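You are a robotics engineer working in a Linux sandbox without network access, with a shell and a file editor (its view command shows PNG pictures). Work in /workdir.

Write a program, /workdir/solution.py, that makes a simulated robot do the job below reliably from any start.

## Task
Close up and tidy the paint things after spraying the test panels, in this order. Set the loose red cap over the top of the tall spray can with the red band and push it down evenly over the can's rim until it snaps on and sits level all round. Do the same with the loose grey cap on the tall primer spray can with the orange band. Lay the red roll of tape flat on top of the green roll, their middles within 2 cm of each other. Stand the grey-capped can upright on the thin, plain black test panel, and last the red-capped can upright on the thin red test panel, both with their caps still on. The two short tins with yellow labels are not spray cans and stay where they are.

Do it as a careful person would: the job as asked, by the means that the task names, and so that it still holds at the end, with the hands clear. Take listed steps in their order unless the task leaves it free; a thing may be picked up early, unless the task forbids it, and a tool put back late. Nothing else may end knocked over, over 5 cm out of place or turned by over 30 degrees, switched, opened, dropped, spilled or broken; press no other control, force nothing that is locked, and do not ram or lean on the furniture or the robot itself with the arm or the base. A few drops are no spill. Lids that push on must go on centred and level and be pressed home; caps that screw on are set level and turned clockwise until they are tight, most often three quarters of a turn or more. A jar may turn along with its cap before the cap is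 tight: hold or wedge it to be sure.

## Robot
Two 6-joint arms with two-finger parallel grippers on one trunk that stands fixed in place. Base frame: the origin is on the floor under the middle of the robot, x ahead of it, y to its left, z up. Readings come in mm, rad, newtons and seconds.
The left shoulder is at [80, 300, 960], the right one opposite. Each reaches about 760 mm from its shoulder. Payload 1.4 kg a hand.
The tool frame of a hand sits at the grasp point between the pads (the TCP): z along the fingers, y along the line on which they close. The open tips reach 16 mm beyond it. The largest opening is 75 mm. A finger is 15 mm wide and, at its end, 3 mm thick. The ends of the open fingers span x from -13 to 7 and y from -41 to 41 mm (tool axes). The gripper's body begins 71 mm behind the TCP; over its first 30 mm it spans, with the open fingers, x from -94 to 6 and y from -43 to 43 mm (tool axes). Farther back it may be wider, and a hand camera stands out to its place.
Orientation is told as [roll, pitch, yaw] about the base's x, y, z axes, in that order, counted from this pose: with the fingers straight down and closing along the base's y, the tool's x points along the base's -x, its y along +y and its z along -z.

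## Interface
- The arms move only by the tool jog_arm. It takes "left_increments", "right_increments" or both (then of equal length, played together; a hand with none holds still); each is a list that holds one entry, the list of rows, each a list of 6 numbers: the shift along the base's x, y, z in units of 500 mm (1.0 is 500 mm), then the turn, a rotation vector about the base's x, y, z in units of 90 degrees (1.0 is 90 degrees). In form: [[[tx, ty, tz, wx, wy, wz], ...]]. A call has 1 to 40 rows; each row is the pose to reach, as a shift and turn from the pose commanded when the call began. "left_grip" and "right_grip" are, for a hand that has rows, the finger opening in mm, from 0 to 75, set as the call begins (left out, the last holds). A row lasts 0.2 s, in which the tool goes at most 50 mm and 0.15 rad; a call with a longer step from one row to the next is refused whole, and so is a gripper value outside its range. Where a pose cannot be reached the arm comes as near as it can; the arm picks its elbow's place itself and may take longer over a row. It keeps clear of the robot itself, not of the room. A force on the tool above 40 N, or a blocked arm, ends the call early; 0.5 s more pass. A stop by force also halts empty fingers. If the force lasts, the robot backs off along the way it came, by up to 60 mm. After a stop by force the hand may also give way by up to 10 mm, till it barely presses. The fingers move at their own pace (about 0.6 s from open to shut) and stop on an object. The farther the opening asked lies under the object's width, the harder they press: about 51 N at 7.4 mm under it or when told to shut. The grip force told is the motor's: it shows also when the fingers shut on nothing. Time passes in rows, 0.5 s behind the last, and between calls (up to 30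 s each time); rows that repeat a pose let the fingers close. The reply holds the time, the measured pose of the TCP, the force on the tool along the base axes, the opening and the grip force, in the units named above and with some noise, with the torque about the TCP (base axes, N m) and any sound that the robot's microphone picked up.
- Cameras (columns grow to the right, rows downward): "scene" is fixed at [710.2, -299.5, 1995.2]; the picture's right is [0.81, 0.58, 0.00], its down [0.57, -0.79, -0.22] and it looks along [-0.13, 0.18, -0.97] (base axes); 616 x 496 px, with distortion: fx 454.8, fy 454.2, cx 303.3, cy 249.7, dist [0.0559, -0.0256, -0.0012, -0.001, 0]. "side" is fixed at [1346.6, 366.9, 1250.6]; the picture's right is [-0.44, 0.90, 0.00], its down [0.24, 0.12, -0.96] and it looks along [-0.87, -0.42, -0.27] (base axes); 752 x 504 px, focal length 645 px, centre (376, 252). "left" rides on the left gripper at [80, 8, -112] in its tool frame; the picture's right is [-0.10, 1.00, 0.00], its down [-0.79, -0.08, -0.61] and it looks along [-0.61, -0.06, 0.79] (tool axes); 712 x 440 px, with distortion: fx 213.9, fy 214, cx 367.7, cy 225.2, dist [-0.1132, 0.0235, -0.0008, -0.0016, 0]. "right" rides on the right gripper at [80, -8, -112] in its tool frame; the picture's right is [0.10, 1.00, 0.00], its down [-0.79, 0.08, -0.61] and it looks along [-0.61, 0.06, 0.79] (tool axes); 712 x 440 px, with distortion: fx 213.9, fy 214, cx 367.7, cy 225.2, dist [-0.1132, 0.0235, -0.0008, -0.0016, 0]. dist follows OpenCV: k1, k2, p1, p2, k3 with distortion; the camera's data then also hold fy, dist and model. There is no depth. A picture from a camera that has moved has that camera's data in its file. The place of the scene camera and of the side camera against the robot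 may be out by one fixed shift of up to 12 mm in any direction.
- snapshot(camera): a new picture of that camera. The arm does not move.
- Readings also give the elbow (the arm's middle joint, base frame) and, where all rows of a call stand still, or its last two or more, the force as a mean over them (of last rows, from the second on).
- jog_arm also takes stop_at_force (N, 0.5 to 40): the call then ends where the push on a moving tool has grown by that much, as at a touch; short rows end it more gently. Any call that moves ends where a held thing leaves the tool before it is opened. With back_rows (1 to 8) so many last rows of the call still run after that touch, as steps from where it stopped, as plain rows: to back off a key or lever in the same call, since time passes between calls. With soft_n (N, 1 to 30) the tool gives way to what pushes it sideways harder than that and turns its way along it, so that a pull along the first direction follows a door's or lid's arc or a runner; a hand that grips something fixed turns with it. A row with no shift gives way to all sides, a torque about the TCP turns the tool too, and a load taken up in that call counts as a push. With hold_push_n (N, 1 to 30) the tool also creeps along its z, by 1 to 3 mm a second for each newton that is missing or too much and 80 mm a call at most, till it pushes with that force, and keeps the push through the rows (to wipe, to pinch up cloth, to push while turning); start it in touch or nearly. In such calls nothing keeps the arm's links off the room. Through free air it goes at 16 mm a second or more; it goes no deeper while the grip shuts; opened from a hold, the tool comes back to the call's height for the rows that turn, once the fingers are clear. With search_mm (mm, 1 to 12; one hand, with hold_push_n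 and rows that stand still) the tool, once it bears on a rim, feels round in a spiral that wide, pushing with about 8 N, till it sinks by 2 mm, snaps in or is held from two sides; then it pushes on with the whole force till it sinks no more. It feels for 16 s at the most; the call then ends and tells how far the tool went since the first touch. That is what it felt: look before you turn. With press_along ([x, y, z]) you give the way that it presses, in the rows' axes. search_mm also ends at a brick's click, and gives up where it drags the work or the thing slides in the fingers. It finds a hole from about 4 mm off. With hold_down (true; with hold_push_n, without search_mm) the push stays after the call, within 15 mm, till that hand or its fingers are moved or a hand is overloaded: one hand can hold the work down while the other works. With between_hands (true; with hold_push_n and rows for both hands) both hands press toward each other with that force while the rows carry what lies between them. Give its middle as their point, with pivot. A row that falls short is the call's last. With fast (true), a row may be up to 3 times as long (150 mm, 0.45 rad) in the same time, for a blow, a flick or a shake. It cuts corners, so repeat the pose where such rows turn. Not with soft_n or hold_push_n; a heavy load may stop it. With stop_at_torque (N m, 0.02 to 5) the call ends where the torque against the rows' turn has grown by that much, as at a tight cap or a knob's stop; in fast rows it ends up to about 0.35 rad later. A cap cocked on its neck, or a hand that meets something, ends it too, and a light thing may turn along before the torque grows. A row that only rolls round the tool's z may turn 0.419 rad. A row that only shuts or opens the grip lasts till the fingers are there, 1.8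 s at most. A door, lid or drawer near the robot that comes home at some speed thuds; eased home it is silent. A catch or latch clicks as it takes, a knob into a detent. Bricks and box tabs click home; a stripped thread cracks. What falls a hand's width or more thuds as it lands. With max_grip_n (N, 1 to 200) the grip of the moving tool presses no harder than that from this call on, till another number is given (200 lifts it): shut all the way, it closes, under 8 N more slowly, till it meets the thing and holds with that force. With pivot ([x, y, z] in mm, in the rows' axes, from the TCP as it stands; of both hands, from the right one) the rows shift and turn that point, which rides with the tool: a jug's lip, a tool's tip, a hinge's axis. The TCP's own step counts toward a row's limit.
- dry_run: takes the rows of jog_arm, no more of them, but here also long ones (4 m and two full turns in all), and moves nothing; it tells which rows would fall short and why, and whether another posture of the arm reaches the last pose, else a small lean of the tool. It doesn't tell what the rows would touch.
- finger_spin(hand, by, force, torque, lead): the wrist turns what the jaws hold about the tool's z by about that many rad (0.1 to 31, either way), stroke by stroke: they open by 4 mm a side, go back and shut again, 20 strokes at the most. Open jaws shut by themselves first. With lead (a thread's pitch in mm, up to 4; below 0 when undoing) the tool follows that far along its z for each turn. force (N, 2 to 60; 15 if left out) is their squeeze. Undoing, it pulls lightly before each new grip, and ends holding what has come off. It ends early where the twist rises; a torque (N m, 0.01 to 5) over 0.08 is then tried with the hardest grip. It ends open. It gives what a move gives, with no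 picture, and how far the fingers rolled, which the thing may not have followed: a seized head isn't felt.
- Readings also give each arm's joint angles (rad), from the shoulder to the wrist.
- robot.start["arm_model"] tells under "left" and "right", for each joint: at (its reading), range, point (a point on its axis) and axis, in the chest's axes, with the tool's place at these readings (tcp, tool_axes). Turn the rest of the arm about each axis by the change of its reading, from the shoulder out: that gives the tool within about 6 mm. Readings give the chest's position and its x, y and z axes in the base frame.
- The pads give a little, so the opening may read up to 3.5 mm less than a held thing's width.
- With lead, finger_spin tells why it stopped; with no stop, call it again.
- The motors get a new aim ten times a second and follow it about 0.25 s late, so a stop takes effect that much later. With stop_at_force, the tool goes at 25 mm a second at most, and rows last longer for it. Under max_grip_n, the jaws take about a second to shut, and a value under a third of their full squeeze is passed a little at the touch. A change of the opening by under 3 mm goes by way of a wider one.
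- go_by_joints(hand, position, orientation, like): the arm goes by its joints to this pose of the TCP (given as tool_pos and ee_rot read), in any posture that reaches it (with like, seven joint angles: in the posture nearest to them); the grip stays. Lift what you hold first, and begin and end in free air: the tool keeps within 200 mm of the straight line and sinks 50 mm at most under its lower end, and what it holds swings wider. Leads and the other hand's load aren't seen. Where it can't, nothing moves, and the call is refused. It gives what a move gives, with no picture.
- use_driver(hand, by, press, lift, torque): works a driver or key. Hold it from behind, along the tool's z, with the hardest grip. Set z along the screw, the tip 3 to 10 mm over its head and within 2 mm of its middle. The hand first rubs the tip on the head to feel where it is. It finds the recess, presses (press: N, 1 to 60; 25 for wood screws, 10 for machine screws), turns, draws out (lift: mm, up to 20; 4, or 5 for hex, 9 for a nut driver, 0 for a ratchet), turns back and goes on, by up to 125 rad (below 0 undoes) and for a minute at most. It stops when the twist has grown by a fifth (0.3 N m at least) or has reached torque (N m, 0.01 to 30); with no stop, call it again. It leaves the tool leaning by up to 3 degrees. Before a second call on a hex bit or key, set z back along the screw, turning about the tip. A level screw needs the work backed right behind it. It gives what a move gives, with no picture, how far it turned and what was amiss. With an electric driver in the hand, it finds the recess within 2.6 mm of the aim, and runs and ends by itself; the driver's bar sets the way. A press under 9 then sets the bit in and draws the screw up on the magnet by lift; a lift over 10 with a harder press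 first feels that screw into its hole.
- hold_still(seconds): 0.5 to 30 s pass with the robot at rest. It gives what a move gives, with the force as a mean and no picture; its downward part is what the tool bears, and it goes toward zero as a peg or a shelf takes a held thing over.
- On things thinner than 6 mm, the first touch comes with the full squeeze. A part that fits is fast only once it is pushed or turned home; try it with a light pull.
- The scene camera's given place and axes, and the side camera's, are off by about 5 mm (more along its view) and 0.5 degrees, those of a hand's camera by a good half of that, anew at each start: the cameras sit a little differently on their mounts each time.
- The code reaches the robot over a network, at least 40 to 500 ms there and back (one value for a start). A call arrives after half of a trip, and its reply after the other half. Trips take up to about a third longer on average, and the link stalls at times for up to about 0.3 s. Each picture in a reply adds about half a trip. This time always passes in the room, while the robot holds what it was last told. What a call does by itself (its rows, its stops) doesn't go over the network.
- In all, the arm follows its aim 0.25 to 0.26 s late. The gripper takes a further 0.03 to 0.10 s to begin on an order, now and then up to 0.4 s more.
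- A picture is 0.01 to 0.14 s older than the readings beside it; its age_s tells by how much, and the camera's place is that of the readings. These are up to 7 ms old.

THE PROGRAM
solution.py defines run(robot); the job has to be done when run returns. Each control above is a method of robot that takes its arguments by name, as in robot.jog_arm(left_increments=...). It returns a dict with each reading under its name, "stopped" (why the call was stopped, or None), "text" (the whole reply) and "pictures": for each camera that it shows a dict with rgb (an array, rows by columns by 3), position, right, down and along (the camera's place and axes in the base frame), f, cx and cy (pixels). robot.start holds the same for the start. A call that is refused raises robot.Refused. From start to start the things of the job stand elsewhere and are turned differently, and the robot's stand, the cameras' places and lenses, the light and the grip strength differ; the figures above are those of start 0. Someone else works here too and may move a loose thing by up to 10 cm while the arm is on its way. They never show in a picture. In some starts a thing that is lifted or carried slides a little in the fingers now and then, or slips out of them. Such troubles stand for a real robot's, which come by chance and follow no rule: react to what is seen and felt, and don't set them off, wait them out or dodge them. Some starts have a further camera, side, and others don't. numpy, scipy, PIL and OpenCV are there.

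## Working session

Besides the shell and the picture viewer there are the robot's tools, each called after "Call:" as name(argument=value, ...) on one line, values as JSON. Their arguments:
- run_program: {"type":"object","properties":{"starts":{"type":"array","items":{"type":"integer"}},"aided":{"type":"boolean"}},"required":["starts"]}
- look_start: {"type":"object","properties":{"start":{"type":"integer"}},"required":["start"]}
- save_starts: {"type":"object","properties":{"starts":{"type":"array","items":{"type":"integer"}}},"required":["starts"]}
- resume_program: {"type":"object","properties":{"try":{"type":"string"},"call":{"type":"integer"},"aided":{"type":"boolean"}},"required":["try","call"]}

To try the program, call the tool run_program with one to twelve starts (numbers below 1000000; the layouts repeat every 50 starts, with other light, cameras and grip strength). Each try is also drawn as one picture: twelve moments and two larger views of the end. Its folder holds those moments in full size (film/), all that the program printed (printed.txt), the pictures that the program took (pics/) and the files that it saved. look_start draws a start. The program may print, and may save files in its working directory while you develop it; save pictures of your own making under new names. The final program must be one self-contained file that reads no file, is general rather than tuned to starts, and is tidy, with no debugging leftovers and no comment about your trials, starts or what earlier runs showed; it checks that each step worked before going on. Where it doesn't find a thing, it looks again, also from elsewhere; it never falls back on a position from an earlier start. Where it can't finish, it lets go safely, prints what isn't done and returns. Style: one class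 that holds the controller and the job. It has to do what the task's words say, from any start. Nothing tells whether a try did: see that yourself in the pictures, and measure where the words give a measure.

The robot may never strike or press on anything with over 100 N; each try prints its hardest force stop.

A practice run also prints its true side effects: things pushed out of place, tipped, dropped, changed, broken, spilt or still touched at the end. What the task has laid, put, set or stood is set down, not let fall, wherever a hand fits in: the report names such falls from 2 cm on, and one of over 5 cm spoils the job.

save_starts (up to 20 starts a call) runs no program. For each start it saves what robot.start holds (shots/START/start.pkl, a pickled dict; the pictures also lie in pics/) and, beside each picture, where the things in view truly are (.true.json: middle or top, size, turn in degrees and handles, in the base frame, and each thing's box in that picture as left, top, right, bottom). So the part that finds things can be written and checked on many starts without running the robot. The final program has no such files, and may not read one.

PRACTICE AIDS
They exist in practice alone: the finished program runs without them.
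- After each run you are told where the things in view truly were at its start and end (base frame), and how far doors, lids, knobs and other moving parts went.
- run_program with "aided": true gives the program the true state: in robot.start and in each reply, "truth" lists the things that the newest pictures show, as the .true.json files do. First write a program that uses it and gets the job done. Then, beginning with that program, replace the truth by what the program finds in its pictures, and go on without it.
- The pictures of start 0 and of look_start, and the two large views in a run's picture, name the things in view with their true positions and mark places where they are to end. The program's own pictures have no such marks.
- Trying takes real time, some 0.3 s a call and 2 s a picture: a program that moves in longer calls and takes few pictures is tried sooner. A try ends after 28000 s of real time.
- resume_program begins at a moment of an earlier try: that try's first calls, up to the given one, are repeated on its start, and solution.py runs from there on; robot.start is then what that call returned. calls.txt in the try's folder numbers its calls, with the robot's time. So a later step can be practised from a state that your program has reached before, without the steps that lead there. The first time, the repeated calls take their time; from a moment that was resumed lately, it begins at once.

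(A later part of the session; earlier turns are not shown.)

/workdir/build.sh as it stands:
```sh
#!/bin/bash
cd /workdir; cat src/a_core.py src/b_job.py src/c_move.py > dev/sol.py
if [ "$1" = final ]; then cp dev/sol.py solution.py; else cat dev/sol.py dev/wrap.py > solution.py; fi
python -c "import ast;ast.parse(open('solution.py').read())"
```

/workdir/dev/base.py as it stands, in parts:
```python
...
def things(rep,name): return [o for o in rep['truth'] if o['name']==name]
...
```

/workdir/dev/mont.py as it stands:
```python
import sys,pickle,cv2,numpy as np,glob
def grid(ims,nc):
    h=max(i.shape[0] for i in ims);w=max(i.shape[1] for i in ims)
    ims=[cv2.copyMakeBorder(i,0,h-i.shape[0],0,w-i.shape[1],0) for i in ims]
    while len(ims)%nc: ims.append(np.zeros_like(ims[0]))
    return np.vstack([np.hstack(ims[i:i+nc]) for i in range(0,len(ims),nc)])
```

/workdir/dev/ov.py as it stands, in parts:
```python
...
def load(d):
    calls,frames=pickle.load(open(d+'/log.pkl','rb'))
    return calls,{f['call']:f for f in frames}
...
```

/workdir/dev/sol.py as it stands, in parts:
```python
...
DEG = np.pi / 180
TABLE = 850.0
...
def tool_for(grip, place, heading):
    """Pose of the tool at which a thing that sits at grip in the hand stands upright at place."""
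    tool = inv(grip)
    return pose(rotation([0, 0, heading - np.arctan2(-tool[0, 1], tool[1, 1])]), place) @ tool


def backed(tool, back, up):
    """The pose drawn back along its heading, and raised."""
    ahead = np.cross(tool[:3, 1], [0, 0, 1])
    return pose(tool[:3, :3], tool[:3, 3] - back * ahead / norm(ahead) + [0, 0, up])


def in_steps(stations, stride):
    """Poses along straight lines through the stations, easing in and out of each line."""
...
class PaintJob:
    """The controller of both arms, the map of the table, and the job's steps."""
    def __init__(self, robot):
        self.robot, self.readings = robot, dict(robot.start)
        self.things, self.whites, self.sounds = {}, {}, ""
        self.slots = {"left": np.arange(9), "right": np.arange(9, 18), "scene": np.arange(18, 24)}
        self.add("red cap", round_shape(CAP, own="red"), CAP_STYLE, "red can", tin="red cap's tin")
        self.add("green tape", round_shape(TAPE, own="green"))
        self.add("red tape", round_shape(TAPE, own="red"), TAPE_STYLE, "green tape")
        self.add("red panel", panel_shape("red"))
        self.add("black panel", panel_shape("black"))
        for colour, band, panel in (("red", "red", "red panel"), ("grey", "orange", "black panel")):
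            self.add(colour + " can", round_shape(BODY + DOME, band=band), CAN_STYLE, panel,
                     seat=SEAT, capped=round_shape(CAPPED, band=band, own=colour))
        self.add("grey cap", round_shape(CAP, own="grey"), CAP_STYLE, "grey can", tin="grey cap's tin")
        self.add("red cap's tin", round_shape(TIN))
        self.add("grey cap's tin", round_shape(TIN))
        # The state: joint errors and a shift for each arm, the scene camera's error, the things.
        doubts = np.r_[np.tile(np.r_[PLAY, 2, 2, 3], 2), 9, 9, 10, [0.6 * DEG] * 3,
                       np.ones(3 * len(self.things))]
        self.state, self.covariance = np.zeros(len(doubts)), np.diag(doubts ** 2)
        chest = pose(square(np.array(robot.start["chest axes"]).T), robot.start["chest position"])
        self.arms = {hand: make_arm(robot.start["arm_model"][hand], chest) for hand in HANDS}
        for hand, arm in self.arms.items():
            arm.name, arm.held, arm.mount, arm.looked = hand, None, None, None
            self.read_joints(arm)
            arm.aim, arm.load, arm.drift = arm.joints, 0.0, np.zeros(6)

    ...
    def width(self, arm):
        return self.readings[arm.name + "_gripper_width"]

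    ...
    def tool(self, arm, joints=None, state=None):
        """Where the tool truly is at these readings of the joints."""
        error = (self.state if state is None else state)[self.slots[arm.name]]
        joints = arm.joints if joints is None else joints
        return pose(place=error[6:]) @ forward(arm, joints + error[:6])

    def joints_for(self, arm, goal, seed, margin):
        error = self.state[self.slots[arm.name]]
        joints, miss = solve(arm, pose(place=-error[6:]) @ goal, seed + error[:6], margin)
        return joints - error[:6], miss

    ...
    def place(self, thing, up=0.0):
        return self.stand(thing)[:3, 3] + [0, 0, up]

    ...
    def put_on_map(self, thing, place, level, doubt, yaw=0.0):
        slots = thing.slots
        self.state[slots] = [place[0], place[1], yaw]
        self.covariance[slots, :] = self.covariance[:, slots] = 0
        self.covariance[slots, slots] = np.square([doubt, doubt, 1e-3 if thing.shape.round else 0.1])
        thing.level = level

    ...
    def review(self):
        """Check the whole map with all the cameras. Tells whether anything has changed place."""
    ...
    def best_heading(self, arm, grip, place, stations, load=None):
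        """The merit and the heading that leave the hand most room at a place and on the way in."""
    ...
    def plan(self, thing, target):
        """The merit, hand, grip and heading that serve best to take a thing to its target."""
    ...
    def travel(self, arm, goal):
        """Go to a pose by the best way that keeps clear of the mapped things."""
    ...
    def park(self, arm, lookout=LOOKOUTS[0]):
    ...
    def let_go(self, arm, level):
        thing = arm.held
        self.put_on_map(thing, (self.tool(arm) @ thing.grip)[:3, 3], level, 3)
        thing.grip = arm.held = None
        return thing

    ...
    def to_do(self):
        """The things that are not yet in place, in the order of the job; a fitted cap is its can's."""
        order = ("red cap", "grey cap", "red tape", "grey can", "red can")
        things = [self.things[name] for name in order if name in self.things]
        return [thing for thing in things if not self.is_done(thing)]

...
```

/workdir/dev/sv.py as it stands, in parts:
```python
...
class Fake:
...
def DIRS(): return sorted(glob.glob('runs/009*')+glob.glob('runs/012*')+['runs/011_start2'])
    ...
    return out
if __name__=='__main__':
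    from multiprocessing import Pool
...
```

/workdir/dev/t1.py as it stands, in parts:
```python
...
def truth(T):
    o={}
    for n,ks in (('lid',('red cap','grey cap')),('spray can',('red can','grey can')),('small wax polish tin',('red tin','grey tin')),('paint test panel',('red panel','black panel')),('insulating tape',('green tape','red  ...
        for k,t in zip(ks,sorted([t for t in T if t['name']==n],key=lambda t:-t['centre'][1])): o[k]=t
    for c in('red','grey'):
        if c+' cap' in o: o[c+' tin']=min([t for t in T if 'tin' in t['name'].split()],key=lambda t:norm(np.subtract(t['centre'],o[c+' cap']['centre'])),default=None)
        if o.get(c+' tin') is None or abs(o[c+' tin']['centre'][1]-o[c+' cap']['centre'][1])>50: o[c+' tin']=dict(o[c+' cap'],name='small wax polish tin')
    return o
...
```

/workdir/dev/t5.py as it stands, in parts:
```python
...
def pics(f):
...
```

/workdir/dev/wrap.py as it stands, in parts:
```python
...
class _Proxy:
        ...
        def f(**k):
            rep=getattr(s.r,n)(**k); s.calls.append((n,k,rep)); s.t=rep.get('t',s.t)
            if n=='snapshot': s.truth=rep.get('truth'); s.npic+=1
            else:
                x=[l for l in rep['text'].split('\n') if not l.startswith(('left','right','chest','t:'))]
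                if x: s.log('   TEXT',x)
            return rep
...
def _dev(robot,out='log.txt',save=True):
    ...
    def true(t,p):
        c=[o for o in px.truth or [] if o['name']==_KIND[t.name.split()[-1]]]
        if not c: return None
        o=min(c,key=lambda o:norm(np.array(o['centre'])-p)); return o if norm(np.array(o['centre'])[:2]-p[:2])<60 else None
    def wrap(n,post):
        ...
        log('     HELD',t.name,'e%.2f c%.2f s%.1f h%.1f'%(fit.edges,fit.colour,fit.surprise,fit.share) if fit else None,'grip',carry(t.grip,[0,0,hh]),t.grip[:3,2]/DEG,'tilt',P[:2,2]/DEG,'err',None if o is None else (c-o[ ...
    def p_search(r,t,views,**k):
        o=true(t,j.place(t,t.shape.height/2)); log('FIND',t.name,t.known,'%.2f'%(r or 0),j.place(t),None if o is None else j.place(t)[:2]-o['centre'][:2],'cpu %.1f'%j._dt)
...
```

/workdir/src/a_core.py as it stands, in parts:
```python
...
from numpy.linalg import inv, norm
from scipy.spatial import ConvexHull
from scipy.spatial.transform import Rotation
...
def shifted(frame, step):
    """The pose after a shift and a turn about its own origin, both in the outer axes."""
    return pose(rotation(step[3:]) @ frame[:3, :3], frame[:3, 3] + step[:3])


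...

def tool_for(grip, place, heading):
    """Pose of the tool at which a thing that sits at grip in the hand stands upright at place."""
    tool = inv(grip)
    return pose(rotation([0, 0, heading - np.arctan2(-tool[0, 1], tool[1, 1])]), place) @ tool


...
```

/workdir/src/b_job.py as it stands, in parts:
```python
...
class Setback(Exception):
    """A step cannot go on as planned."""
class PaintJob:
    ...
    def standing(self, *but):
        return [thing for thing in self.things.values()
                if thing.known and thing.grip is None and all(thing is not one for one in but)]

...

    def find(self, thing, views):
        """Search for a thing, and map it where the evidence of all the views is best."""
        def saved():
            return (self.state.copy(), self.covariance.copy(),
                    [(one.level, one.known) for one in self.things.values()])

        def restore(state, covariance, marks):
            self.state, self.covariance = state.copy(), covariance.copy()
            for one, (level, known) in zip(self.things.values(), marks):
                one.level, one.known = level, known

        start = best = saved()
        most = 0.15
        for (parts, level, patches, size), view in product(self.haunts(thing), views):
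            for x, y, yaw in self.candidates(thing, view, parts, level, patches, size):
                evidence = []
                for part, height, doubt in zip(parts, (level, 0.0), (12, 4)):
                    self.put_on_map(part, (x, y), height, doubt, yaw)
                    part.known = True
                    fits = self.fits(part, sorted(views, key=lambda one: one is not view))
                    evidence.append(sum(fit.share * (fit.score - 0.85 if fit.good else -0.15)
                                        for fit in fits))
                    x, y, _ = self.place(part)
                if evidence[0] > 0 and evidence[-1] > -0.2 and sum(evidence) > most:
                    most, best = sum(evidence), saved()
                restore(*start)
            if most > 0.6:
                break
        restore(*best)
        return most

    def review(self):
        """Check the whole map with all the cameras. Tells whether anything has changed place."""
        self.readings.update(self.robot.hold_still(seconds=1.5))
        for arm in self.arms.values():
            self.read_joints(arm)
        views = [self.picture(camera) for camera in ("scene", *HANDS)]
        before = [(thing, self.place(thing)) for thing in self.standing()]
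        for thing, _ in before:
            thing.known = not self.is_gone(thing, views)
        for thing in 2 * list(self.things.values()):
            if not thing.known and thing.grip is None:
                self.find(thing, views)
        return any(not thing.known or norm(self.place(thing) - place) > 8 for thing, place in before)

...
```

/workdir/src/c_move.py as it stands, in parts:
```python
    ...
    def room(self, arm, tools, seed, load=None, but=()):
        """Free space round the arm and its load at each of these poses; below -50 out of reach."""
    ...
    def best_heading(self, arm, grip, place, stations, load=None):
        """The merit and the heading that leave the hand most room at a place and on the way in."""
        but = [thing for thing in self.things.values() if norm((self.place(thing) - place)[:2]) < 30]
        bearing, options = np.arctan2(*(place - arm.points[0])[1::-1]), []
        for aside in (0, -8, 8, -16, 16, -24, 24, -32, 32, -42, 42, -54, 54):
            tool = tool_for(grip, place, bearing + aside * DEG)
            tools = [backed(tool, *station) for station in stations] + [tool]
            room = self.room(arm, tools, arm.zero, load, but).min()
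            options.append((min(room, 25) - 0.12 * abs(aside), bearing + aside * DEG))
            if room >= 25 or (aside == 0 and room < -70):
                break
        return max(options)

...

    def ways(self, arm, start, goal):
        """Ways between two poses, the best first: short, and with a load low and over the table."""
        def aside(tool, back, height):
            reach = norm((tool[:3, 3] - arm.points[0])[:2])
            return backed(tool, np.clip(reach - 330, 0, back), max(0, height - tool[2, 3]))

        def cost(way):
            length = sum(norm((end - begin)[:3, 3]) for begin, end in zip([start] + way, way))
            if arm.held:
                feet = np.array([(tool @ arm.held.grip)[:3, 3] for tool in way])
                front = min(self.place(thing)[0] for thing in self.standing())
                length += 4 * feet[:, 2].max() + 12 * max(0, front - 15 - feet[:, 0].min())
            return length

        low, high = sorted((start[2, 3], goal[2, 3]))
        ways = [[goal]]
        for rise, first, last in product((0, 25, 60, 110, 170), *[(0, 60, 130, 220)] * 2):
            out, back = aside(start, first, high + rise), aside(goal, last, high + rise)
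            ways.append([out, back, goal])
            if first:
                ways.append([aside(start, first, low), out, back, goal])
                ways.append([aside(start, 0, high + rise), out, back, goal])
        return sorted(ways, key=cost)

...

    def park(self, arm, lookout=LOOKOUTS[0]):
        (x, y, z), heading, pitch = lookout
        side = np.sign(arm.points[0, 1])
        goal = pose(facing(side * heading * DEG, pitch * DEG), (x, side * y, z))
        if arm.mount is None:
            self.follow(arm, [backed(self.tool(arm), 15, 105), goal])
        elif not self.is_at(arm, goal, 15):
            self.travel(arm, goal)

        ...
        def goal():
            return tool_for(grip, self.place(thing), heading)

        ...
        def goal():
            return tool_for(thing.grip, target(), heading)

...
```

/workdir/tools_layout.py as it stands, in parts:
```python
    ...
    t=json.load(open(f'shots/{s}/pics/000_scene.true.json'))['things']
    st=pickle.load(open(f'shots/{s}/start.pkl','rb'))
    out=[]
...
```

```bash
cd /workdir; cat > dev/sv3.py <<'E'
"""offline review on logs"""
import sys; sys.path.insert(0,'dev')
from sv import *
Fake.hold_still=lambda s,seconds:{}
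def one(d):
    fk=Fake(d); j=PaintJob(fk); t0=time.process_time(); f=j.find; M={}
    def g(t,v): M[t.name]=f(t,v)
    j.find=g; j.review(); out=d[5:]
    E={t.name:j.place(t)[:2]-fk.T[t.name.replace(" cap's","")]['centre'][:2] for t in j.things.values()}
    m=np.median(list(E.values()),0)
    for t in j.things.values(): out+=' |%s %.2f %2.0f L%.0f'%('' if t.known else 'MISS',M.get(t.name,0),norm(E[t.name]-m),t.level)
    return out+' cpu%.0f'%(time.process_time()-t0)
if __name__=='__main__':
    from multiprocessing import Pool
    for o in Pool(2).imap(one,sys.argv[1:] or DIRS()): print(o)
E
cat > dev/t7.py <<'E'
"""planner on the true layouts"""
import sys,pickle,json,time; sys.path[:0]=['dev','src']
from sol import *
from t1 import truth
np.set_printoptions(precision=0,suppress=True,linewidth=220)
def lay(s):
    st=pickle.load(open(f'shots/{s}/start.pkl','rb')); T=[]
    for c in('scene','side','left','right'):
        try: th=json.load(open(f'shots/{s}/pics/000_{c}.true.json'))['things']
        except FileNotFoundError: continue
        T+=[o for o in th if not any(u['name']==o['name'] and norm(np.subtract(u['centre'],o['centre']))<5 for u in T)]
    return st,truth(T)
def mk(s):
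    st,T=lay(s); j=PaintJob(SimpleNamespace(start=st))
    for t in j.things.values(): j.put_on_map(t,T[t.name.replace(" cap's","")]['centre'],72 if t.tin else 0,1); t.known=True
    def follow(arm,stations,stride=0):
        for g in in_steps([j.tool(arm),*stations],40): arm.joints=j.joints_for(arm,g,arm.joints,.03)[0]
    j.follow=follow
    for a in j.arms.values(): j.park(a); a.mount=1
    return j
def job(s):
    out='%2d'%s; t0=time.process_time()
    try: j=mk(s)
    except KeyError as e: return out+str(e)
    for t in j.to_do():
        b=j.things[t.goal]; tg=j.place(b,b.seat)
        try:
            m,arm,g,h=j.plan(t,tg); out+=' | %s%3.0f p%2.0f'%(arm.name[0],m,-np.arcsin(inv(g)[2,2])/DEG)
            for o in j.arms.values():
                if o is not arm: j.park(o)
            G=tool_for(g,j.place(t),h); r=j.travel(arm,backed(G,*t.style.grasp[0])); out+=' %2.0f'%r[0]
            j.follow(arm,[G,backed(G,0,28)]); t.grip=g; arm.held=t; j.readings[arm.name+'_gripper_width']=64
            h=j.best_heading(arm,g,tg,t.style.drop,(t.shape,g))[1]; G=tool_for(g,tg,h); r=j.travel(arm,backed(G,*t.style.drop[0]))
            F=np.array([(w@g)[:3,3] for w in r[1]]); out+=' %2.0f'%r[0]
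            if t.capped: out+=' h%3.0f x%3.0f'%(F[:,2].max()-TABLE,F[:,0].min()-j.place(j.things["red cap's tin"])[0]+195)
            j.follow(arm,[G]); j.let_go(arm,b.level+b.seat); j.readings[arm.name+'_gripper_width']=75; j.follow(arm,[backed(G,*t.style.grasp[1])])
        except Setback as e: out+=' | NONE %s'%e; break
        if b.capped: del j.things[t.name]; b.shape=b.capped
    return out+' t%.0f'%(time.process_time()-t0)
if __name__=='__main__':
    from multiprocessing import Pool
    for o in Pool(2).imap(job,[int(a) for a in sys.argv[1:]] or range(40)): print(o)
E
export OMP_NUM_THREADS=1; time python dev/sv3.py; time python dev/t7.py
```

```text
009_start53 | 0.88  2 L72 | 1.35  1 L0 | 1.09  2 L0 | 1.72  1 L0 | 0.92  1 L0 | 0.68  2 L0 | 0.67  1 L0 | 1.12  4 L72 | 0.00  2 L0 | 0.00  1 L0 cpu31
009_start58 | 1.81  1 L72 | 1.67  0 L0 | 0.90  1 L0 | 1.41  1 L0 | 1.63  1 L0 | 0.95  1 L0 | 0.77  1 L0 | 1.72  4 L72 | 0.00  1 L0 | 0.00  1 L0 cpu30
009_start63 | 0.67  2 L72 | 1.14  0 L0 | 1.43  1 L0 | 1.75  1 L0 | 0.85  1 L0 | 0.69  1 L0 | 0.55  1 L0 | 1.06  3 L72 | 0.00  3 L0 | 0.00  0 L0 cpu28
009_start67 | 1.42  4 L72 | 0.72  1 L0 | 1.44  4 L0 | 1.73  4 L0 | 1.05  3 L0 | 0.94  1 L0 | 0.80  0 L0 | 0.58  0 L72 | 0.00  3 L0 | 0.00  1 L0 cpu38
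009_start68 | 1.38  2 L72 | 1.55  1 L0 | 1.50  1 L0 | 1.68  0 L0 | 1.51  1 L0 | 0.35  1 L0 | 0.85  1 L0 | 1.04  2 L72 | 0.00  2 L0 | 0.00  1 L0 cpu43
009_start75 | 1.06  2 L72 | 1.03  1 L0 | 1.12  4 L0 | 0.88  8 L0 | 0.86  4 L0 | 0.38  2 L0 | 0.39  1 L0 | 0.75  0 L72 | 0.00 11 L0 | 0.00  1 L0 cpu45
009_start76 | 1.38  5 L72 | 1.62  1 L0 | 1.12  2 L0 | 1.76  3 L0 | 1.39  3 L0 | 0.65  2 L0 | 0.86  0 L0 | 1.27  4 L72 | 0.00  2 L0 | 0.00  0 L0 cpu32
009_start77 | 1.03  1 L72 | 1.40  0 L0 | 1.38  1 L0 | 1.75  2 L0 | 0.19 358 L0 | 0.90  1 L0 | 0.85  1 L0 | 0.51  1 L72 | 0.00  1 L0 | 0.38  0 L0 cpu83
009_start80 | 0.94  7 L72 | 1.39  3 L0 | 0.86  6 L0 | 1.66 10 L0 | 1.51  6 L0 | 0.79  4 L0 | 0.95  3 L0 | 1.14  3 L72 | 0.00  6 L0 | 0.00  2 L0 cpu26
009_start82 | 1.44  3 L72 | 1.58  1 L0 | 1.48  0 L0 | 1.60  3 L0 | 1.67  0 L0 | 0.72  2 L0 | 0.74  0 L0 | 1.41  0 L72 | 0.00  3 L0 | 0.00  1 L0 cpu32
009_start86 | 2.03  6 L72 | 1.57  2 L0 | 1.45  3 L0 | 1.68  7 L0 | 1.10  5 L0 | 0.80  4 L0 | 0.78  1 L0 | 1.02  2 L72 | 0.00  6 L0 | 0.00  1 L0 cpu29
009_start89 | 1.71  1 L72 | 1.51  1 L0 | 1.62  1 L0 | 1.80  2 L0 | 1.16  1 L0 | 0.50  1 L0 | 0.90  1 L0 | 1.20  2 L72 | 0.00  2 L0 | 0.00  2 L0 cpu39
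011_start2 | 1.38  3 L72 | 1.59  2 L0 | 1.59  2 L0 | 1.70  3 L0 | 1.42  2 L0 | 0.75  1 L0 | 0.75  1 L0 | 0.99  2 L72 | 0.00  2 L0 | 0.00  2 L0 cpu30
012_start0 | 1.36  1 L72 | 1.15  0 L0 | 1.52  0 L0 | 1.30  1 L0 | 1.43  1 L0 | 0.27  0 L0 | 0.71  0 L0 | 0.69  4 L72 | 0.00  1 L0 | 0.00  2 L0 cpu38
012_start1 | 1.30  2 L72 | 1.40  1 L0 | 1.54  2 L0 | 1.46  2 L0 | 1.64  3 L0 | 0.29  2 L0 | 0.76  0 L0 | 0.96  5 L72 | 0.00  3 L0 | 0.00  1 L0 cpu36
012_start3 | 0.92  3 L72 | 0.93  4 L0 | 0.70  5 L0 | 0.79  5 L0 | 1.02  3 L0 | 0.55  3 L0 | 0.60  1 L0 | 1.49  1 L72 | 0.00  3 L0 | 0.00  2 L0 cpu37
012_start4 | 0.86  4 L72 | 1.45  1 L0 | 1.52  3 L0 | 1.71  6 L0 | 1.35  3 L0 | 0.70  2 L0 | 0.58  1 L0 | 1.11  6 L72 | 0.00  5 L0 | 0.00  2 L0 cpu41
012_start5 | 1.47  1 L72 | 1.60  1 L0 | 1.58  1 L0 | 1.76  1 L0 | 1.25  1 L0 | 0.72  2 L0 | 0.77  0 L0 | 1.30  4 L72 | 0.00  2 L0 | 0.00  1 L0 cpu32
012_start6 | 1.02  2 L72 | 1.09  2 L0 | 1.49  4 L0 | 1.97  5 L0 | 1.27  3 L0 | 0.75  1 L0 | 0.79  1 L0 | 0.97  6 L72 | 0.00  3 L0 | 0.00  7 L0 cpu27
012_start7 | 1.70  5 L72 | 0.83  5 L0 | 1.32  8 L0 | 1.50  5 L0 | 0.92  7 L0 | 0.24  2 L0 | 0.80  1 L0 | 0.67  4 L72 | 0.00  4 L0 | 0.00  3 L0 cpu36
012_start8 | 1.70  3 L72 | 1.54  2 L0 | 0.82  3 L0 | 1.49  3 L0 | 1.55  4 L0 | 0.79  1 L0 | 0.66  1 L0 | 1.31  4 L72 | 0.00  3 L0 | 0.00  0 L0 cpu29
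 0 | l 20 p11 15  0 | r 25 p25 15 -0 | r 27 p65 -0 14 | r 25 p18 15  6 h 70 x 69 | l 24 p18 15  7 h 45 x 63 t5
 1 | l 25 p25 15 -0 | r 26 p25 15 -0 | r 27 p65  0  5 | r 25 p18 15  4 h 70 x 58 | l 25 p18 15  2 h 45 x 99 t9
 2 | l 25 p25 15 -0 | r 25 p25 15 -0 | r 29 p65  1 14 | r 23 p18 15  4 h 70 x 60 | l 26 p18 15 15 h 45 x 74 t9
 3 | l 26 p25 15 -0 | r 26 p25 15 -0 | r 28 p65 -0  7 | r 20 p18 15  4 h105 x145 | l 27 p18 15 15 h105 x 88 t11
 4 | l 26 p25 15 -0 | r 25 p25 15 -0 | r 28 p65 -0 13 | r 22 p18 15  6 h 70 x 87 | l 26 p18 15 10 h 45 x 69 t7
 5 | l 25 p25 15  0 | r 25 p25 15 -0 | r 28 p65  2 15 | r 22 p18 15  6 h 70 x 72 | l 26 p18 15 15 h 45 x 27 t8
 6 | l 26 p25 15 -0 | r 25 p25 15 -0 | r 27 p65 -0 15 | r 25 p18 15 14 h105 x 85 | l 27 p18 15 12 h 45 x 42 t6
 7 | l 23 p25 15 -0 | r 21 p20 15 -0 | r 26 p65 -0  8 | r 24 p18 15  8 h105 x131 | l 24 p18 15  3 h 45 x 89 t6
 8 | l 27 p25 15 -0 | r 26 p25 15 -0 | r 29 p65  1 13 | r 26 p18 15  1 h 70 x 80 | l 27 p18 15  7 h 45 x 58 t7
 9 | l 26 p25 15 -0 | r 26 p25 15 -0 | r 27 p65 -1 15 | r 25 p18 15  8 h105 x151 | l 26 p18 15  6 h 45 x 67 t8
10 | l 24 p25 15 -0 | r 23 p25 15 -1 | r 26 p65 -2  7 | r 24 p18 15 -0 h105 x119 | l 25 p18 15  9 h105 x117 t5
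11 | l 25 p25 15 -0 | r 22 p25 15 -0 | r 28 p65  1 15 | r 25 p18 15  2 h 70 x 99 | l 26 p18 15 15 h 45 x 80 t8
12 | l 26 p25 15 -0 | r 25 p25 15 -0 | r 28 p65  1  7 | r 25 p18 15  6 h 70 x 80 | l 26 p18 15  9 h 45 x 91 t8
13 | l 26 p25 15 -0 | r 23 p25 15 -1 | r 28 p65 -2 12 | r 26 p18 15 10 h 70 x 72 | l 26 p18 15 14 h 45 x 54 t4
14 | l 25 p25 15 -0 | r 24 p25 15 -0 | r 28 p65 -1 13 | r 24 p18 15  6 h 70 x 83 | l 26 p18 15  0 h 45 x 91 t7
15 | l 25 p25 15 -0 | r 26 p25 15 -0 | r 29 p65 -0  7 | r 26 p18 15 11 h 70 x 65 | l 26 p18 15 15 h 45 x 59 t5
16 | l 24 p25 15 -0 | r 25 p25 15 -0 | r 27 p65  0 13 | r 25 p18 15  6 h 70 x 62 | l 25 p18 15 13 h 45 x 63 t4
17 | l 24 p25 15 -0 | r 24 p25 15 -0 | r 17 p65 -2  0 | r 25 p18 -2  8 h105 x128 | l 24 p18 15 -1 h 45 x 96 t5
18 | l 22 p25 15 -0 | r 24 p25 15 -0 | r 24 p50  0 11 | r 24 p18 14 15 h 45 x 81 | l 25 p18 15  1 h 45 x 33 t4
19 | l 25 p25 15 -0 | r 25 p25 15 -0 | r 28 p65  0 15 | r 24 p18 15  6 h 70 x 28 | l 26 p18 15  5 h 45 x 36 t8
20 | l 25 p25 15 -0 | r 24 p25 15 -0 | r 27 p57 -1 15 | r 22 p18 15  4 h 70 x 85 | l 25 p18 15  7 h 45 x 73 t11
21 | l 22 p25 15 -1 | r 25 p25 15 -0 | r 28 p65  1 15 | r 25 p18 15  2 h 70 x 83 | l 27 p18 15 10 h 45 x 32 t5
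22 | l 24 p25 15 -0 | r 25 p25 15 -1 | r 28 p65 -1  7 | r 25 p18 15  5 h 70 x 86 | l 25 p18 15 15 h 45 x 56 t4
23 | l 25 p25 15 -0 | r 26 p25 15 -0 | r 29 p65  0 10 | r 26 p18 15  6 h 70 x 74 | l 25 p18 15  5 h 45 x 96 t6
24 | l 21 p25 15 -0 | r 26 p25 15 -0 | r 27 p65 -0 12 | r 25 p18 15  6 h 70 x 47 | l 16 p18 15 -2 h 45 x 80 t10
25 | l 26 p25 15 -0 | r 26 p25 15 -0 | r 28 p65 -0 15 | r 23 p18 15 -0 h 70 x 91 | l 27 p18 15 15 h 45 x 65 t5
26 | l 23 p25 15 -0 | r 26 p25 15 -0 | r 24 p57 -1 12 | r 26 p18 15  6 h 70 x 71 | l 22 p18 15 -1 h 45 x 24 t7
27 | l 20 p25 15 -2 | r 23 p20 15 -0 | r 26 p57 -1  6 | r 24 p18 15  8 h 45 x 71 | l 24 p18 15  3 h 45 x 41 t5
28 | l 25 p25 15 -0 | r 26 p25 15 -0 | r 27 p65 -2 15 | r 25 p18 15  6 h 70 x 90 | l 26 p18 15  7 h 45 x 54 t5
29 | l 11 p11 15  0 | r 22 p20 15 -0 | r 26 p57 -1 15 | r 23 p18 15 -3 h 70 x 76 | l 24 p18 15 12 h 45 x 57 t6
30 | l 27 p25 15 -0 | r 27 p25 15 -0 | r 29 p65 -1 14 | r 27 p18 15  4 h 70 x 84 | l 28 p18 15 11 h 45 x 31 t8
31 | l 25 p25 15 -0 | r 21 p25 15 -1 | r 28 p65 -0 11 | r 25 p18 15 11 h 70 x 87 | l 25 p18 15  4 h 45 x 99 t7
32 | l 26 p25 15  0 | r 26 p25 15 -0 | r 23 p57 -2 15 | r 23 p18 15 -2 h105 x103 | l 26 p18 15  6 h 45 x 61 t9
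33 | l 25 p25 15 -0 | r 26 p25 15 -0 | r 28 p65 -1 15 | r 26 p18 15  6 h 70 x 51 | l 25 p18 15 10 h 45 x 66 t6
34 | l 19 p25 15 | NONE the left arm has no free way t8
35 | l 26 p25 15 -0 | r 25 p25 15 -0 | r 28 p65  0 15 | r 25 p18 15  6 h 70 x 73 | l 26 p18 15 15 h 45 x 53 t5
36 | l 24 p25 15 -0 | r 14 p20  0 | NONE the right arm has no free way t8
37 | l 26 p25 15 -0 | r 22 p25 15 -0 | r 28 p65  1 15 | r 24 p18 15  5 h 70 x 71 | l 26 p18 15  9 h 45 x 58 t8
38 | l 26 p25 15 -0 | r 25 p25 15 -0 | r 28 p65  1 15 | r 24 p18 15  6 h 70 x 67 | l 26 p18 15 15 h 45 x 63 t7
39 | l 26 p25 15  0 | r 27 p25 15 -0 | r 29 p65 -2  7 | r 27 p18 15  6 h 70 x 84 | l 26 p18 15 15 h 45 x 50 t7
real	6m34.447s
user	12m42.588s
sys	0m0.953s

real	2m18.700s
user	4m30.180s
sys	0m0.382s
```

```bash
cd /workdir; cat > dev/t8.py <<'E'
import sys; sys.path.insert(0,'dev')
from t7 import *
for s,nm in((34,'red cap'),(36,'grey cap')):
    j=mk(s); print({t.name:j.place(t)[:2].round().tolist() for t in j.things.values()})
    if s==36: del j.things['red cap']; j.things['red can'].shape=j.things['red can'].capped
    t=j.things[nm]; b=j.things[t.goal]; tg=j.place(b,b.seat)
    m,arm,g,h=j.plan(t,tg); G=tool_for(g,j.place(t),h); j.travel(arm,backed(G,*t.style.grasp[0]));j.follow(arm,[G,backed(G,0,28)]); t.grip=g; arm.held=t; j.readings[arm.name+'_gripper_width']=64
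    m2,h2=j.best_heading(arm,g,tg,t.style.drop,(t.shape,g)); goal=backed(tool_for(g,tg,h2),*t.style.drop[0]); print(m,h/DEG,m2,h2/DEG)
    start=j.tool(arm); load=(t.shape,g); print(start[:3,3],goal[:3,3],[j.room(arm,[e],arm.joints,load) for e in(start,goal)])
    for way in j.ways(arm,start,goal)[:60:6]: print([w[:3,3].round().tolist() for w in way],j.room(arm,in_steps([start,*way],60),arm.joints,load))
E
python dev/t8.py; python dev/ov.py runs/012_start0 a 5 >/dev/null 2>&1; python - <<'E'
import sys; sys.path.insert(0,'/workdir/dev')
from sv import *
fk=Fake('/workdir/runs/009_start77'); print(fk.T['black panel'],fk.T['grey tin']['centre'])
ims=[cv2.resize(fk.pics[c]['rgb'][...,::-1],(712,560)) for c in('scene','right')]; cv2.imwrite('/workdir/view/a.png',np.hstack([ims[0],ims[1][::-1,::-1]]))
E
```

```text
{'red cap': [620.0, 200.0], 'green tape': [486.0, -254.0], 'red tape': [443.0, -438.0], 'red panel': [518.0, 359.0], 'black panel': [630.0, -459.0], 'red can': [586.0, 111.0], 'grey can': [644.0, -8.0], 'grey cap': [620.0, -220.0], "red cap's tin": [620.0, 200.0], "grey cap's tin": [620.0, -220.0]}
19.18643607603378 -64.1229013875982 25.0 -19.760688174420217
[620. 200. 978.] [ 544.  126. 1080.] [array([28.]), array([24.])]
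[[544.0, 126.0, 1080.0]] [ 25.  15.   1. -10.  -8.   9.  20.  24.]
[[594.0, 254.0, 1080.0], [487.0, 146.0, 1080.0], [544.0, 126.0, 1080.0]] [ 35.  37.  28.  16. -55. -55. -55. -55. -55. -55. -55. -55. -55. -55. -55. -55. -55.]
[[563.0, 317.0, 1080.0], [487.0, 146.0, 1080.0], [544.0, 126.0, 1080.0]] [ 34.  40.  38.  31.  21. -65. -65. -65. -65. -65. -65. -65. -65. -65. -65. -65. -65. -65. -65.]
[[594.0, 254.0, 1105.0], [487.0, 146.0, 1105.0], [544.0, 126.0, 1080.0]] [  33.   38.   28.   13. -139. -139. -139. -139. -139. -139. -139. -139. -139. -139. -139. -139. -139. -139.]
[[620.0, 200.0, 1080.0], [421.0, 170.0, 1080.0], [544.0, 126.0, 1080.0]] [ 30.  30.  23. -64. -64. -64. -64. -64. -64. -64. -64. -64. -64. -64. -64. -64. -64. -64. -64.]
[[620.0, 200.0, 1080.0], [594.0, 254.0, 1080.0], [421.0, 170.0, 1080.0], [544.0, 126.0, 1080.0]] [ 30.  30.  23. -64. -64. -64. -64. -64. -64. -64. -64. -64. -64. -64. -64. -64. -64. -64. -64. -64. -64. -64. -64.]
[[620.0, 200.0, 1080.0], [524.0, 398.0, 1080.0], [544.0, 126.0, 1080.0], [544.0, 126.0, 1080.0]] [ 30.  30.  23. -64. -64. -64. -64. -64. -64. -64. -64. -64. -64. -64. -64. -64. -64. -64. -64. -64. -64. -64. -64. -64. -64.]
[[620.0, 200.0, 1080.0], [524.0, 398.0, 1080.0], [487.0, 146.0, 1080.0], [544.0, 126.0, 1080.0]] [ 30.  30.  23. -64. -64. -64. -64. -64. -64. -64. -64. -64. -64. -64. -64. -64. -64. -64. -64. -64. -64. -64. -64. -64. -64. -64.]
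[[524.0, 398.0, 1105.0], [544.0, 126.0, 1105.0], [544.0, 126.0, 1080.0]] [  32.   40.   40.   34.   22. -110. -110. -110. -110. -110. -110. -110. -110. -110. -110. -110. -110. -110. -110. -110. -110.]
[[594.0, 254.0, 978.0], [594.0, 254.0, 1140.0], [487.0, 146.0, 1140.0], [544.0, 126.0, 1080.0]] [  28.   28.   28.   28.   37.   40.   30.   10. -135. -135. -135. -135. -135. -135. -135. -135. -135. -135. -135. -135. -135. -135. -135. -135.]
{'red cap': [670.0, 200.0], 'green tape': [496.0, -195.0], 'red tape': [544.0, -349.0], 'red panel': [586.0, 306.0], 'black panel': [705.0, -447.0], 'red can': [652.0, 54.0], 'grey can': [638.0, -134.0], 'grey cap': [670.0, -220.0], "red cap's tin": [670.0, 200.0], "grey cap's tin": [670.0, -220.0]}
14.480967487064557 61.46232505137959 25.0 16.01476121753379
[ 670. -220.  978.] [ 595. -146. 1080.] [array([25.]), array([24.])]
[[595.0, -146.0, 1080.0]] [ 21.  10.  -3. -12.  -8.   9.  20.  24.]
[[641.0, -273.0, 1080.0], [537.0, -163.0, 1080.0], [595.0, -146.0, 1080.0]] [ 24.  18. -85. -85. -85. -85. -85. -85. -85. -85. -85. -85. -85. -85. -85. -85. -85.]
[[608.0, -334.0, 1080.0], [537.0, -163.0, 1080.0], [595.0, -146.0, 1080.0]] [  26.   25.   21.   10. -128. -128. -128. -128. -128. -128. -128. -128. -128. -128. -128. -128. -128. -128. -128.]
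[[641.0, -273.0, 1105.0], [537.0, -163.0, 1105.0], [595.0, -146.0, 1080.0]] [ 24.  18. -86. -86. -86. -86. -86. -86. -86. -86. -86. -86. -86. -86. -86. -86. -86. -86.]
[[565.0, -413.0, 1080.0], [595.0, -146.0, 1080.0], [595.0, -146.0, 1080.0]] [ 27.  28.  27.  21. -57. -57. -57. -57. -57. -57. -57. -57. -57. -57. -57. -57. -57. -57. -57. -57. -57.]
[[670.0, -220.0, 1105.0], [608.0, -334.0, 1105.0], [595.0, -146.0, 1105.0], [595.0, -146.0, 1080.0]] [  23.   13. -138. -138. -138. -138. -138. -138. -138. -138. -138. -138. -138. -138. -138. -138. -138. -138. -138. -138. -138. -138. -138.]
[[641.0, -273.0, 1140.0], [595.0, -146.0, 1140.0], [595.0, -146.0, 1080.0]] [ 24.  17. -97. -97. -97. -97. -97. -97. -97. -97. -97. -97. -97. -97. -97. -97. -97. -97. -97.]
[[608.0, -334.0, 1080.0], [470.0, -182.0, 1080.0], [595.0, -146.0, 1080.0]] [  26.   25.   21.   10. -128. -128. -128. -128. -128. -128. -128. -128. -128. -128. -128. -128. -128. -128. -128. -128. -128.]
[[608.0, -334.0, 1140.0], [595.0, -146.0, 1140.0], [595.0, -146.0, 1080.0]] [  25.   22.   13. -122. -122. -122. -122. -122. -122. -122. -122. -122. -122. -122. -122. -122. -122. -122. -122. -122.]
[[670.0, -220.0, 1080.0], [608.0, -334.0, 1080.0], [470.0, -182.0, 1080.0], [595.0, -146.0, 1080.0]] [  23.   11. -111. -111. -111. -111. -111. -111. -111. -111. -111. -111. -111. -111. -111. -111. -111. -111. -111. -111. -111. -111. -111. -111. -111.]
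{'name': 'paint test panel', 'centre': [719.0, -362.0, 852.0], 'size': [100.0, 75.0, 5.0], 'yaw': 84.0, 'tilt': 0, 'foot_top_z': [850.0, 855.0]} [670.0, -220.0, 886.0]
```

View /workdir/view/a.png

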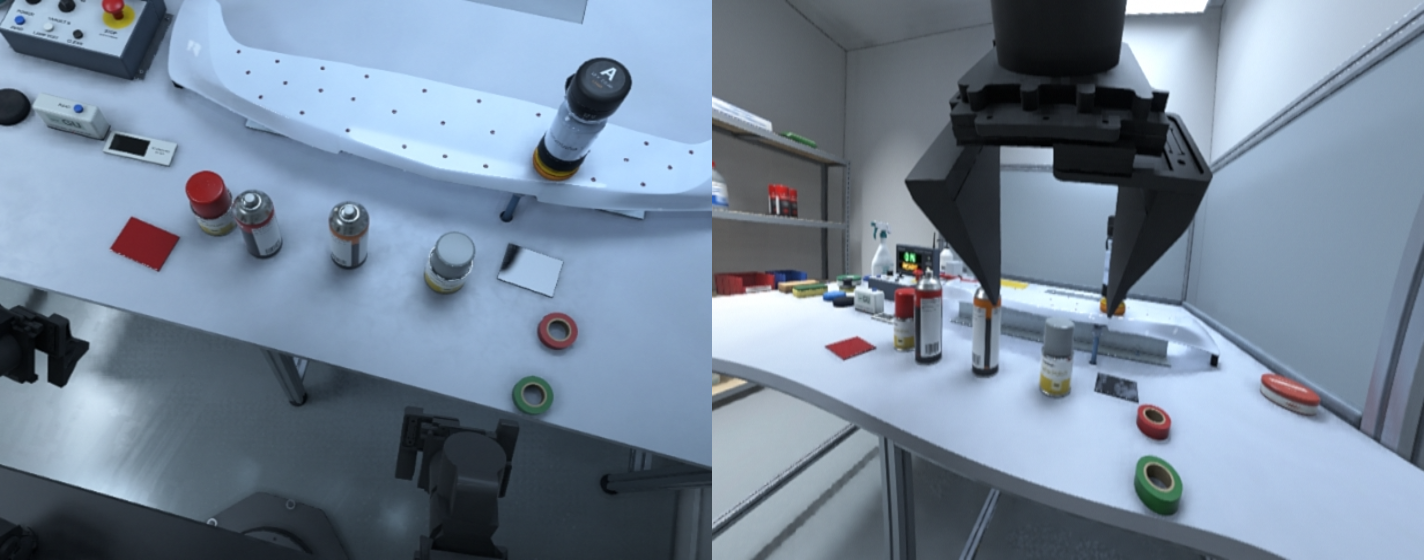

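```bash
cd /workdir; python - <<'E'
s=open('src/c_move.py').read()
a=s.index('    def ways(self'); b=s.index('    def park(self')
s=s[:a]+'''    def detours(self, arm, start, goal):
        """Poses behind and above both ends of a way, also turned to point away from the shoulder."""
        high, poses = max(start[2, 3], goal[2, 3]), []
        for end, back, rise in product((start, goal), (0, 60, 130, 220), (None, 0, 25, 60, 110, 170)):
            tool = backed(end, back, 0 if rise is None else high + rise - end[2, 3])
            reach = tool[:3, 3] - arm.points[0]
            aside = np.arctan2(reach[1], reach[0]) - heading_of(tool)
            if back == 0 or norm(reach[:2]) > 280:
                poses += [tool, shifted(tool, np.r_[0, 0, 0, 0, 0, aside])][:1 + (abs(aside) > 0.2)]
        return poses

    def travel(self, arm, goal):
        """Go to a pose by a short way that keeps clear of things, with a load low and over the table."""
        start, load = self.tool(arm), arm.held and (arm.held.shape, arm.held.grip)
        stops = np.array([start, goal, *self.detours(arm, start, goal)])
        ends = [self.room(arm, [end], arm.joints, load)[0] for end in (start, goal)]

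        def lack(tools):
            """By how much the room falls short of 22 mm, or of what there can be near an end."""
            away = norm(np.array(tools)[:, None, :3, 3] - stops[:2, :3, 3], axis=2)
            needed = (ends + (away - 30).clip(0) / 4).min(1).clip(None, 25) - 3
            return max(0, (needed - self.room(arm, tools, arm.joints, load)).max())

        places = stops[:, :3, 3]
        costs = norm(places[:, None] - places, axis=2) + 60 * abs(stops[:, None] - stops)[..., :3, :3].max((2, 3))
        if load:
            feet = (stops @ arm.held.grip)[:, :3, 3]
            front = min(self.place(thing)[0] for thing in self.standing())
            costs *= 1 + (np.maximum.outer(feet[:, 2], feet[:, 2]) - TABLE) / 100
            costs += 12 * (front - 15 - feet[:, 0]).clip(0)
        costs += 50 + 100 * np.array([lack([stop]) for stop in stops])
        lacks = {}
        while len(lacks) < 500:  # only the legs of the cheapest way so far are checked
            before, way = dijkstra(costs, indices=0, return_predecessors=True)[1], [1]
            while way[0]:
                way.insert(0, before[way[0]])
            legs = list(zip(way, way[1:]))
            if all(leg in lacks for leg in legs):
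                break
            for leg in set(legs) - set(lacks):
                lacks[leg] = lack(in_steps(stops[list(leg)], 50))
                costs[leg] += 100 * lacks[leg]
        if max(lacks[leg] for leg in legs) > 12 or ends[1] < -5:
            raise Setback(f"the {arm.name} arm has no free way")
        self.follow(arm, stops[way[1:]])
        return max(lacks[leg] for leg in legs), stops[way[1:]], len(lacks)

'''+s[b:]
s=s.replace("0.12 * abs(aside)","0.2 * abs(aside)")
open('src/c_move.py','w').write(s)
s=open('src/a_core.py').read()
s=s.replace("from scipy.spatial import ConvexHull","from scipy.sparse.csgraph import dijkstra\nfrom scipy.spatial import ConvexHull")
s=s.replace('''def tool_for(grip''','''def heading_of(tool):
    return np.arctan2(-tool[0, 1], tool[1, 1])


def tool_for(grip''')
s=s.replace("heading - np.arctan2(-tool[0, 1], tool[1, 1])","heading - heading_of(tool)")
open('src/a_core.py','w').write(s)
s=open('src/b_job.py').read()
s=s.replace("def find(self, thing, views):","def find(self, thing, views, least):")
s=s.replace("        most = 0.15\n","        most = least\n")
s=s.replace('''        for thing in 2 * list(self.things.values()):
            if not thing.known and thing.grip is None:
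                self.find(thing, views)''','''        for least, thing in product((0.45, 0.15), self.things.values()):
            if not thing.known and thing.grip is None:
                self.find(thing, views, least)''')
s=s.replace("            if most > 0.6:\n","            if most > 2 * least:\n")
open('src/b_job.py','w').write(s)
s=open('dev/sv3.py').read().replace("def g(t,v): M[t.name]=f(t,v)","def g(t,v,l): M[t.name]=f(t,v,l)"); open('dev/sv3.py','w').write(s)
s=open('dev/wrap.py').read().replace("def p_search(r,t,views,**k)","def p_search(r,t,views,*a,**k)"); open('dev/wrap.py','w').write(s)
s=open('dev/t7.py').read().replace("out+=' %2.0f'%r[0]","out+=' %2.0f/%d/%d'%(r[0],len(r[1]),r[2])"); open('dev/t7.py','w').write(s)
E
./build.sh; export OMP_NUM_THREADS=1;  python dev/t7.py 0 3 5 7 10 17 18 24 26 27 29 32 34 36; python dev/sv3.py runs/009_start77 runs/012_start7
```

```text
 0 | l 20 p11  0/1/1  0/2/11 | r 25 p25  0/1/1  0/2/20 | r 27 p65  0/1/1  0/1/1 | r 25 p18  0/1/1  0/3/55 h 70 x 69 | l 24 p18  0/1/1  0/3/58 h 45 x 63 t12
 3 | l 26 p25  0/1/1  0/2/17 | r 26 p25  0/1/1  0/2/17 | r 28 p65  0/1/1  0/1/1 | r 15 p18  0/1/1  0/3/137 h105 x145 | l 27 p18  0/1/1  0/2/11 h 45 x 88 t12
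 5 | l 25 p25  0/1/1  0/2/15 | r 25 p25  0/1/1  0/2/17 | r 28 p65  0/1/1  0/1/1 | r 20 p18  0/1/1  0/3/172 h 70 x 72 | l 26 p18  0/1/1  0/2/9 h 45 x 27 t10
 7 | l 23 p25  0/1/1  0/2/13 | r 21 p20  0/1/1  0/2/17 | r 26 p65  0/1/1  0/1/1 | r 24 p18  0/1/1  0/3/107 h105 x131 | l 24 p18  0/1/1  0/2/27 h 45 x 89 t9
10 | l 22 p25  0/1/1  0/2/21 | r 22 p25  0/1/1  0/2/9 | r 26 p65  0/2/9  0/1/1 | r 22 p18  0/1/1  0/3/102 h105 x119 | l 25 p18  0/1/1  0/3/52 h105 x117 t12
17 | l 24 p25  0/1/1  0/2/17 | r 23 p25  0/1/1  0/2/17 | r 17 p57  0/1/1  0/1/1 | r 25 p18  0/1/1  0/3/58 h105 x128 | l 24 p18  0/1/1  0/2/11 h 45 x 96 t8
18 | l 21 p20  0/1/1  0/2/17 | r 24 p25  0/1/1  0/2/17 | r 24 p50  0/1/1  0/1/1 | r 24 p18  0/1/1  0/3/37 h 45 x 81 | l 25 p18  0/1/1  0/2/5 h 45 x 33 t6
24 | l 19 p25  0/1/1  0/2/11 | r 26 p25  0/1/1  0/2/17 | r 27 p65  0/2/9  0/1/1 | r 25 p18  0/1/1  1/2/102 h 70 x 47 | l 14 p18  0/1/1  0/2/43 h 45 x 80 t12
26 | l 20 p25  0/1/1  0/2/11 | r 26 p25  0/1/1  0/2/17 | r 22 p65  0/2/11  0/1/1 | r 26 p18  0/1/1  0/3/79 h 70 x 71 | l 21 p18  0/1/1  0/2/11 h 45 x 24 t14
27 | l 16 p25  0/1/1  0/2/20 | r 23 p20  0/1/1  0/2/17 | r 26 p57  0/1/1  0/1/1 | r 24 p18  0/1/1  0/3/57 h 45 x 71 | l 24 p18  0/1/1  0/2/9 h 45 x 41 t9
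29 | l 11 p11  0/1/1  0/2/11 | r 22 p20  0/1/1  0/2/13 | r 26 p57  0/1/1  0/1/1 | r 23 p18  0/1/1  0/3/72 h 70 x 76 | l 24 p18  0/1/1  0/3/46 h 45 x 57 t9
32 | l 26 p25  0/1/1  0/2/13 | r 26 p25  0/1/1  0/2/17 | r 22 p50  0/1/1  0/2/5 | r 21 p18  0/1/1  2/2/177 h 45 x 45 | l 26 p18  0/1/1  0/2/39 h 45 x 26 t14
34 | l 15 p25  0/1/1  0/2/20 | r 24 p20  0/1/1  0/2/11 | r 29 p65  0/1/1  0/1/1 | r 24 p18  0/1/1  0/3/85 h 70 x 80 | l 23 p18  0/1/1  0/2/5 h 45 x 24 t12
36 | l 24 p25  0/1/1  0/2/17 | r 10 p20  0/1/1  0/2/33 | r 28 p65  0/1/1  0/1/1 | r 17 p18  0/1/1  0/3/58 h 45 x103 | l 25 p18  0/1/1  0/2/9 h 45 x 41 t10
009_start77 | 1.03  1 L72 | 1.40  1 L0 | 1.38  1 L0 | 1.75  1 L0 | 0.19 358 L0 | 0.90  1 L0 | 0.85  1 L0 |MISS 0.15 706 L0 | 0.00  0 L0 | 0.39  0 L0 cpu82
012_start7 | 1.70  5 L72 | 0.89  6 L0 | 1.33  9 L0 | 1.50  7 L0 | 0.91  8 L0 | 0.25  3 L0 | 0.83  0 L0 | 0.99  3 L72 | 0.00  5 L0 | 0.00  3 L0 cpu55
```

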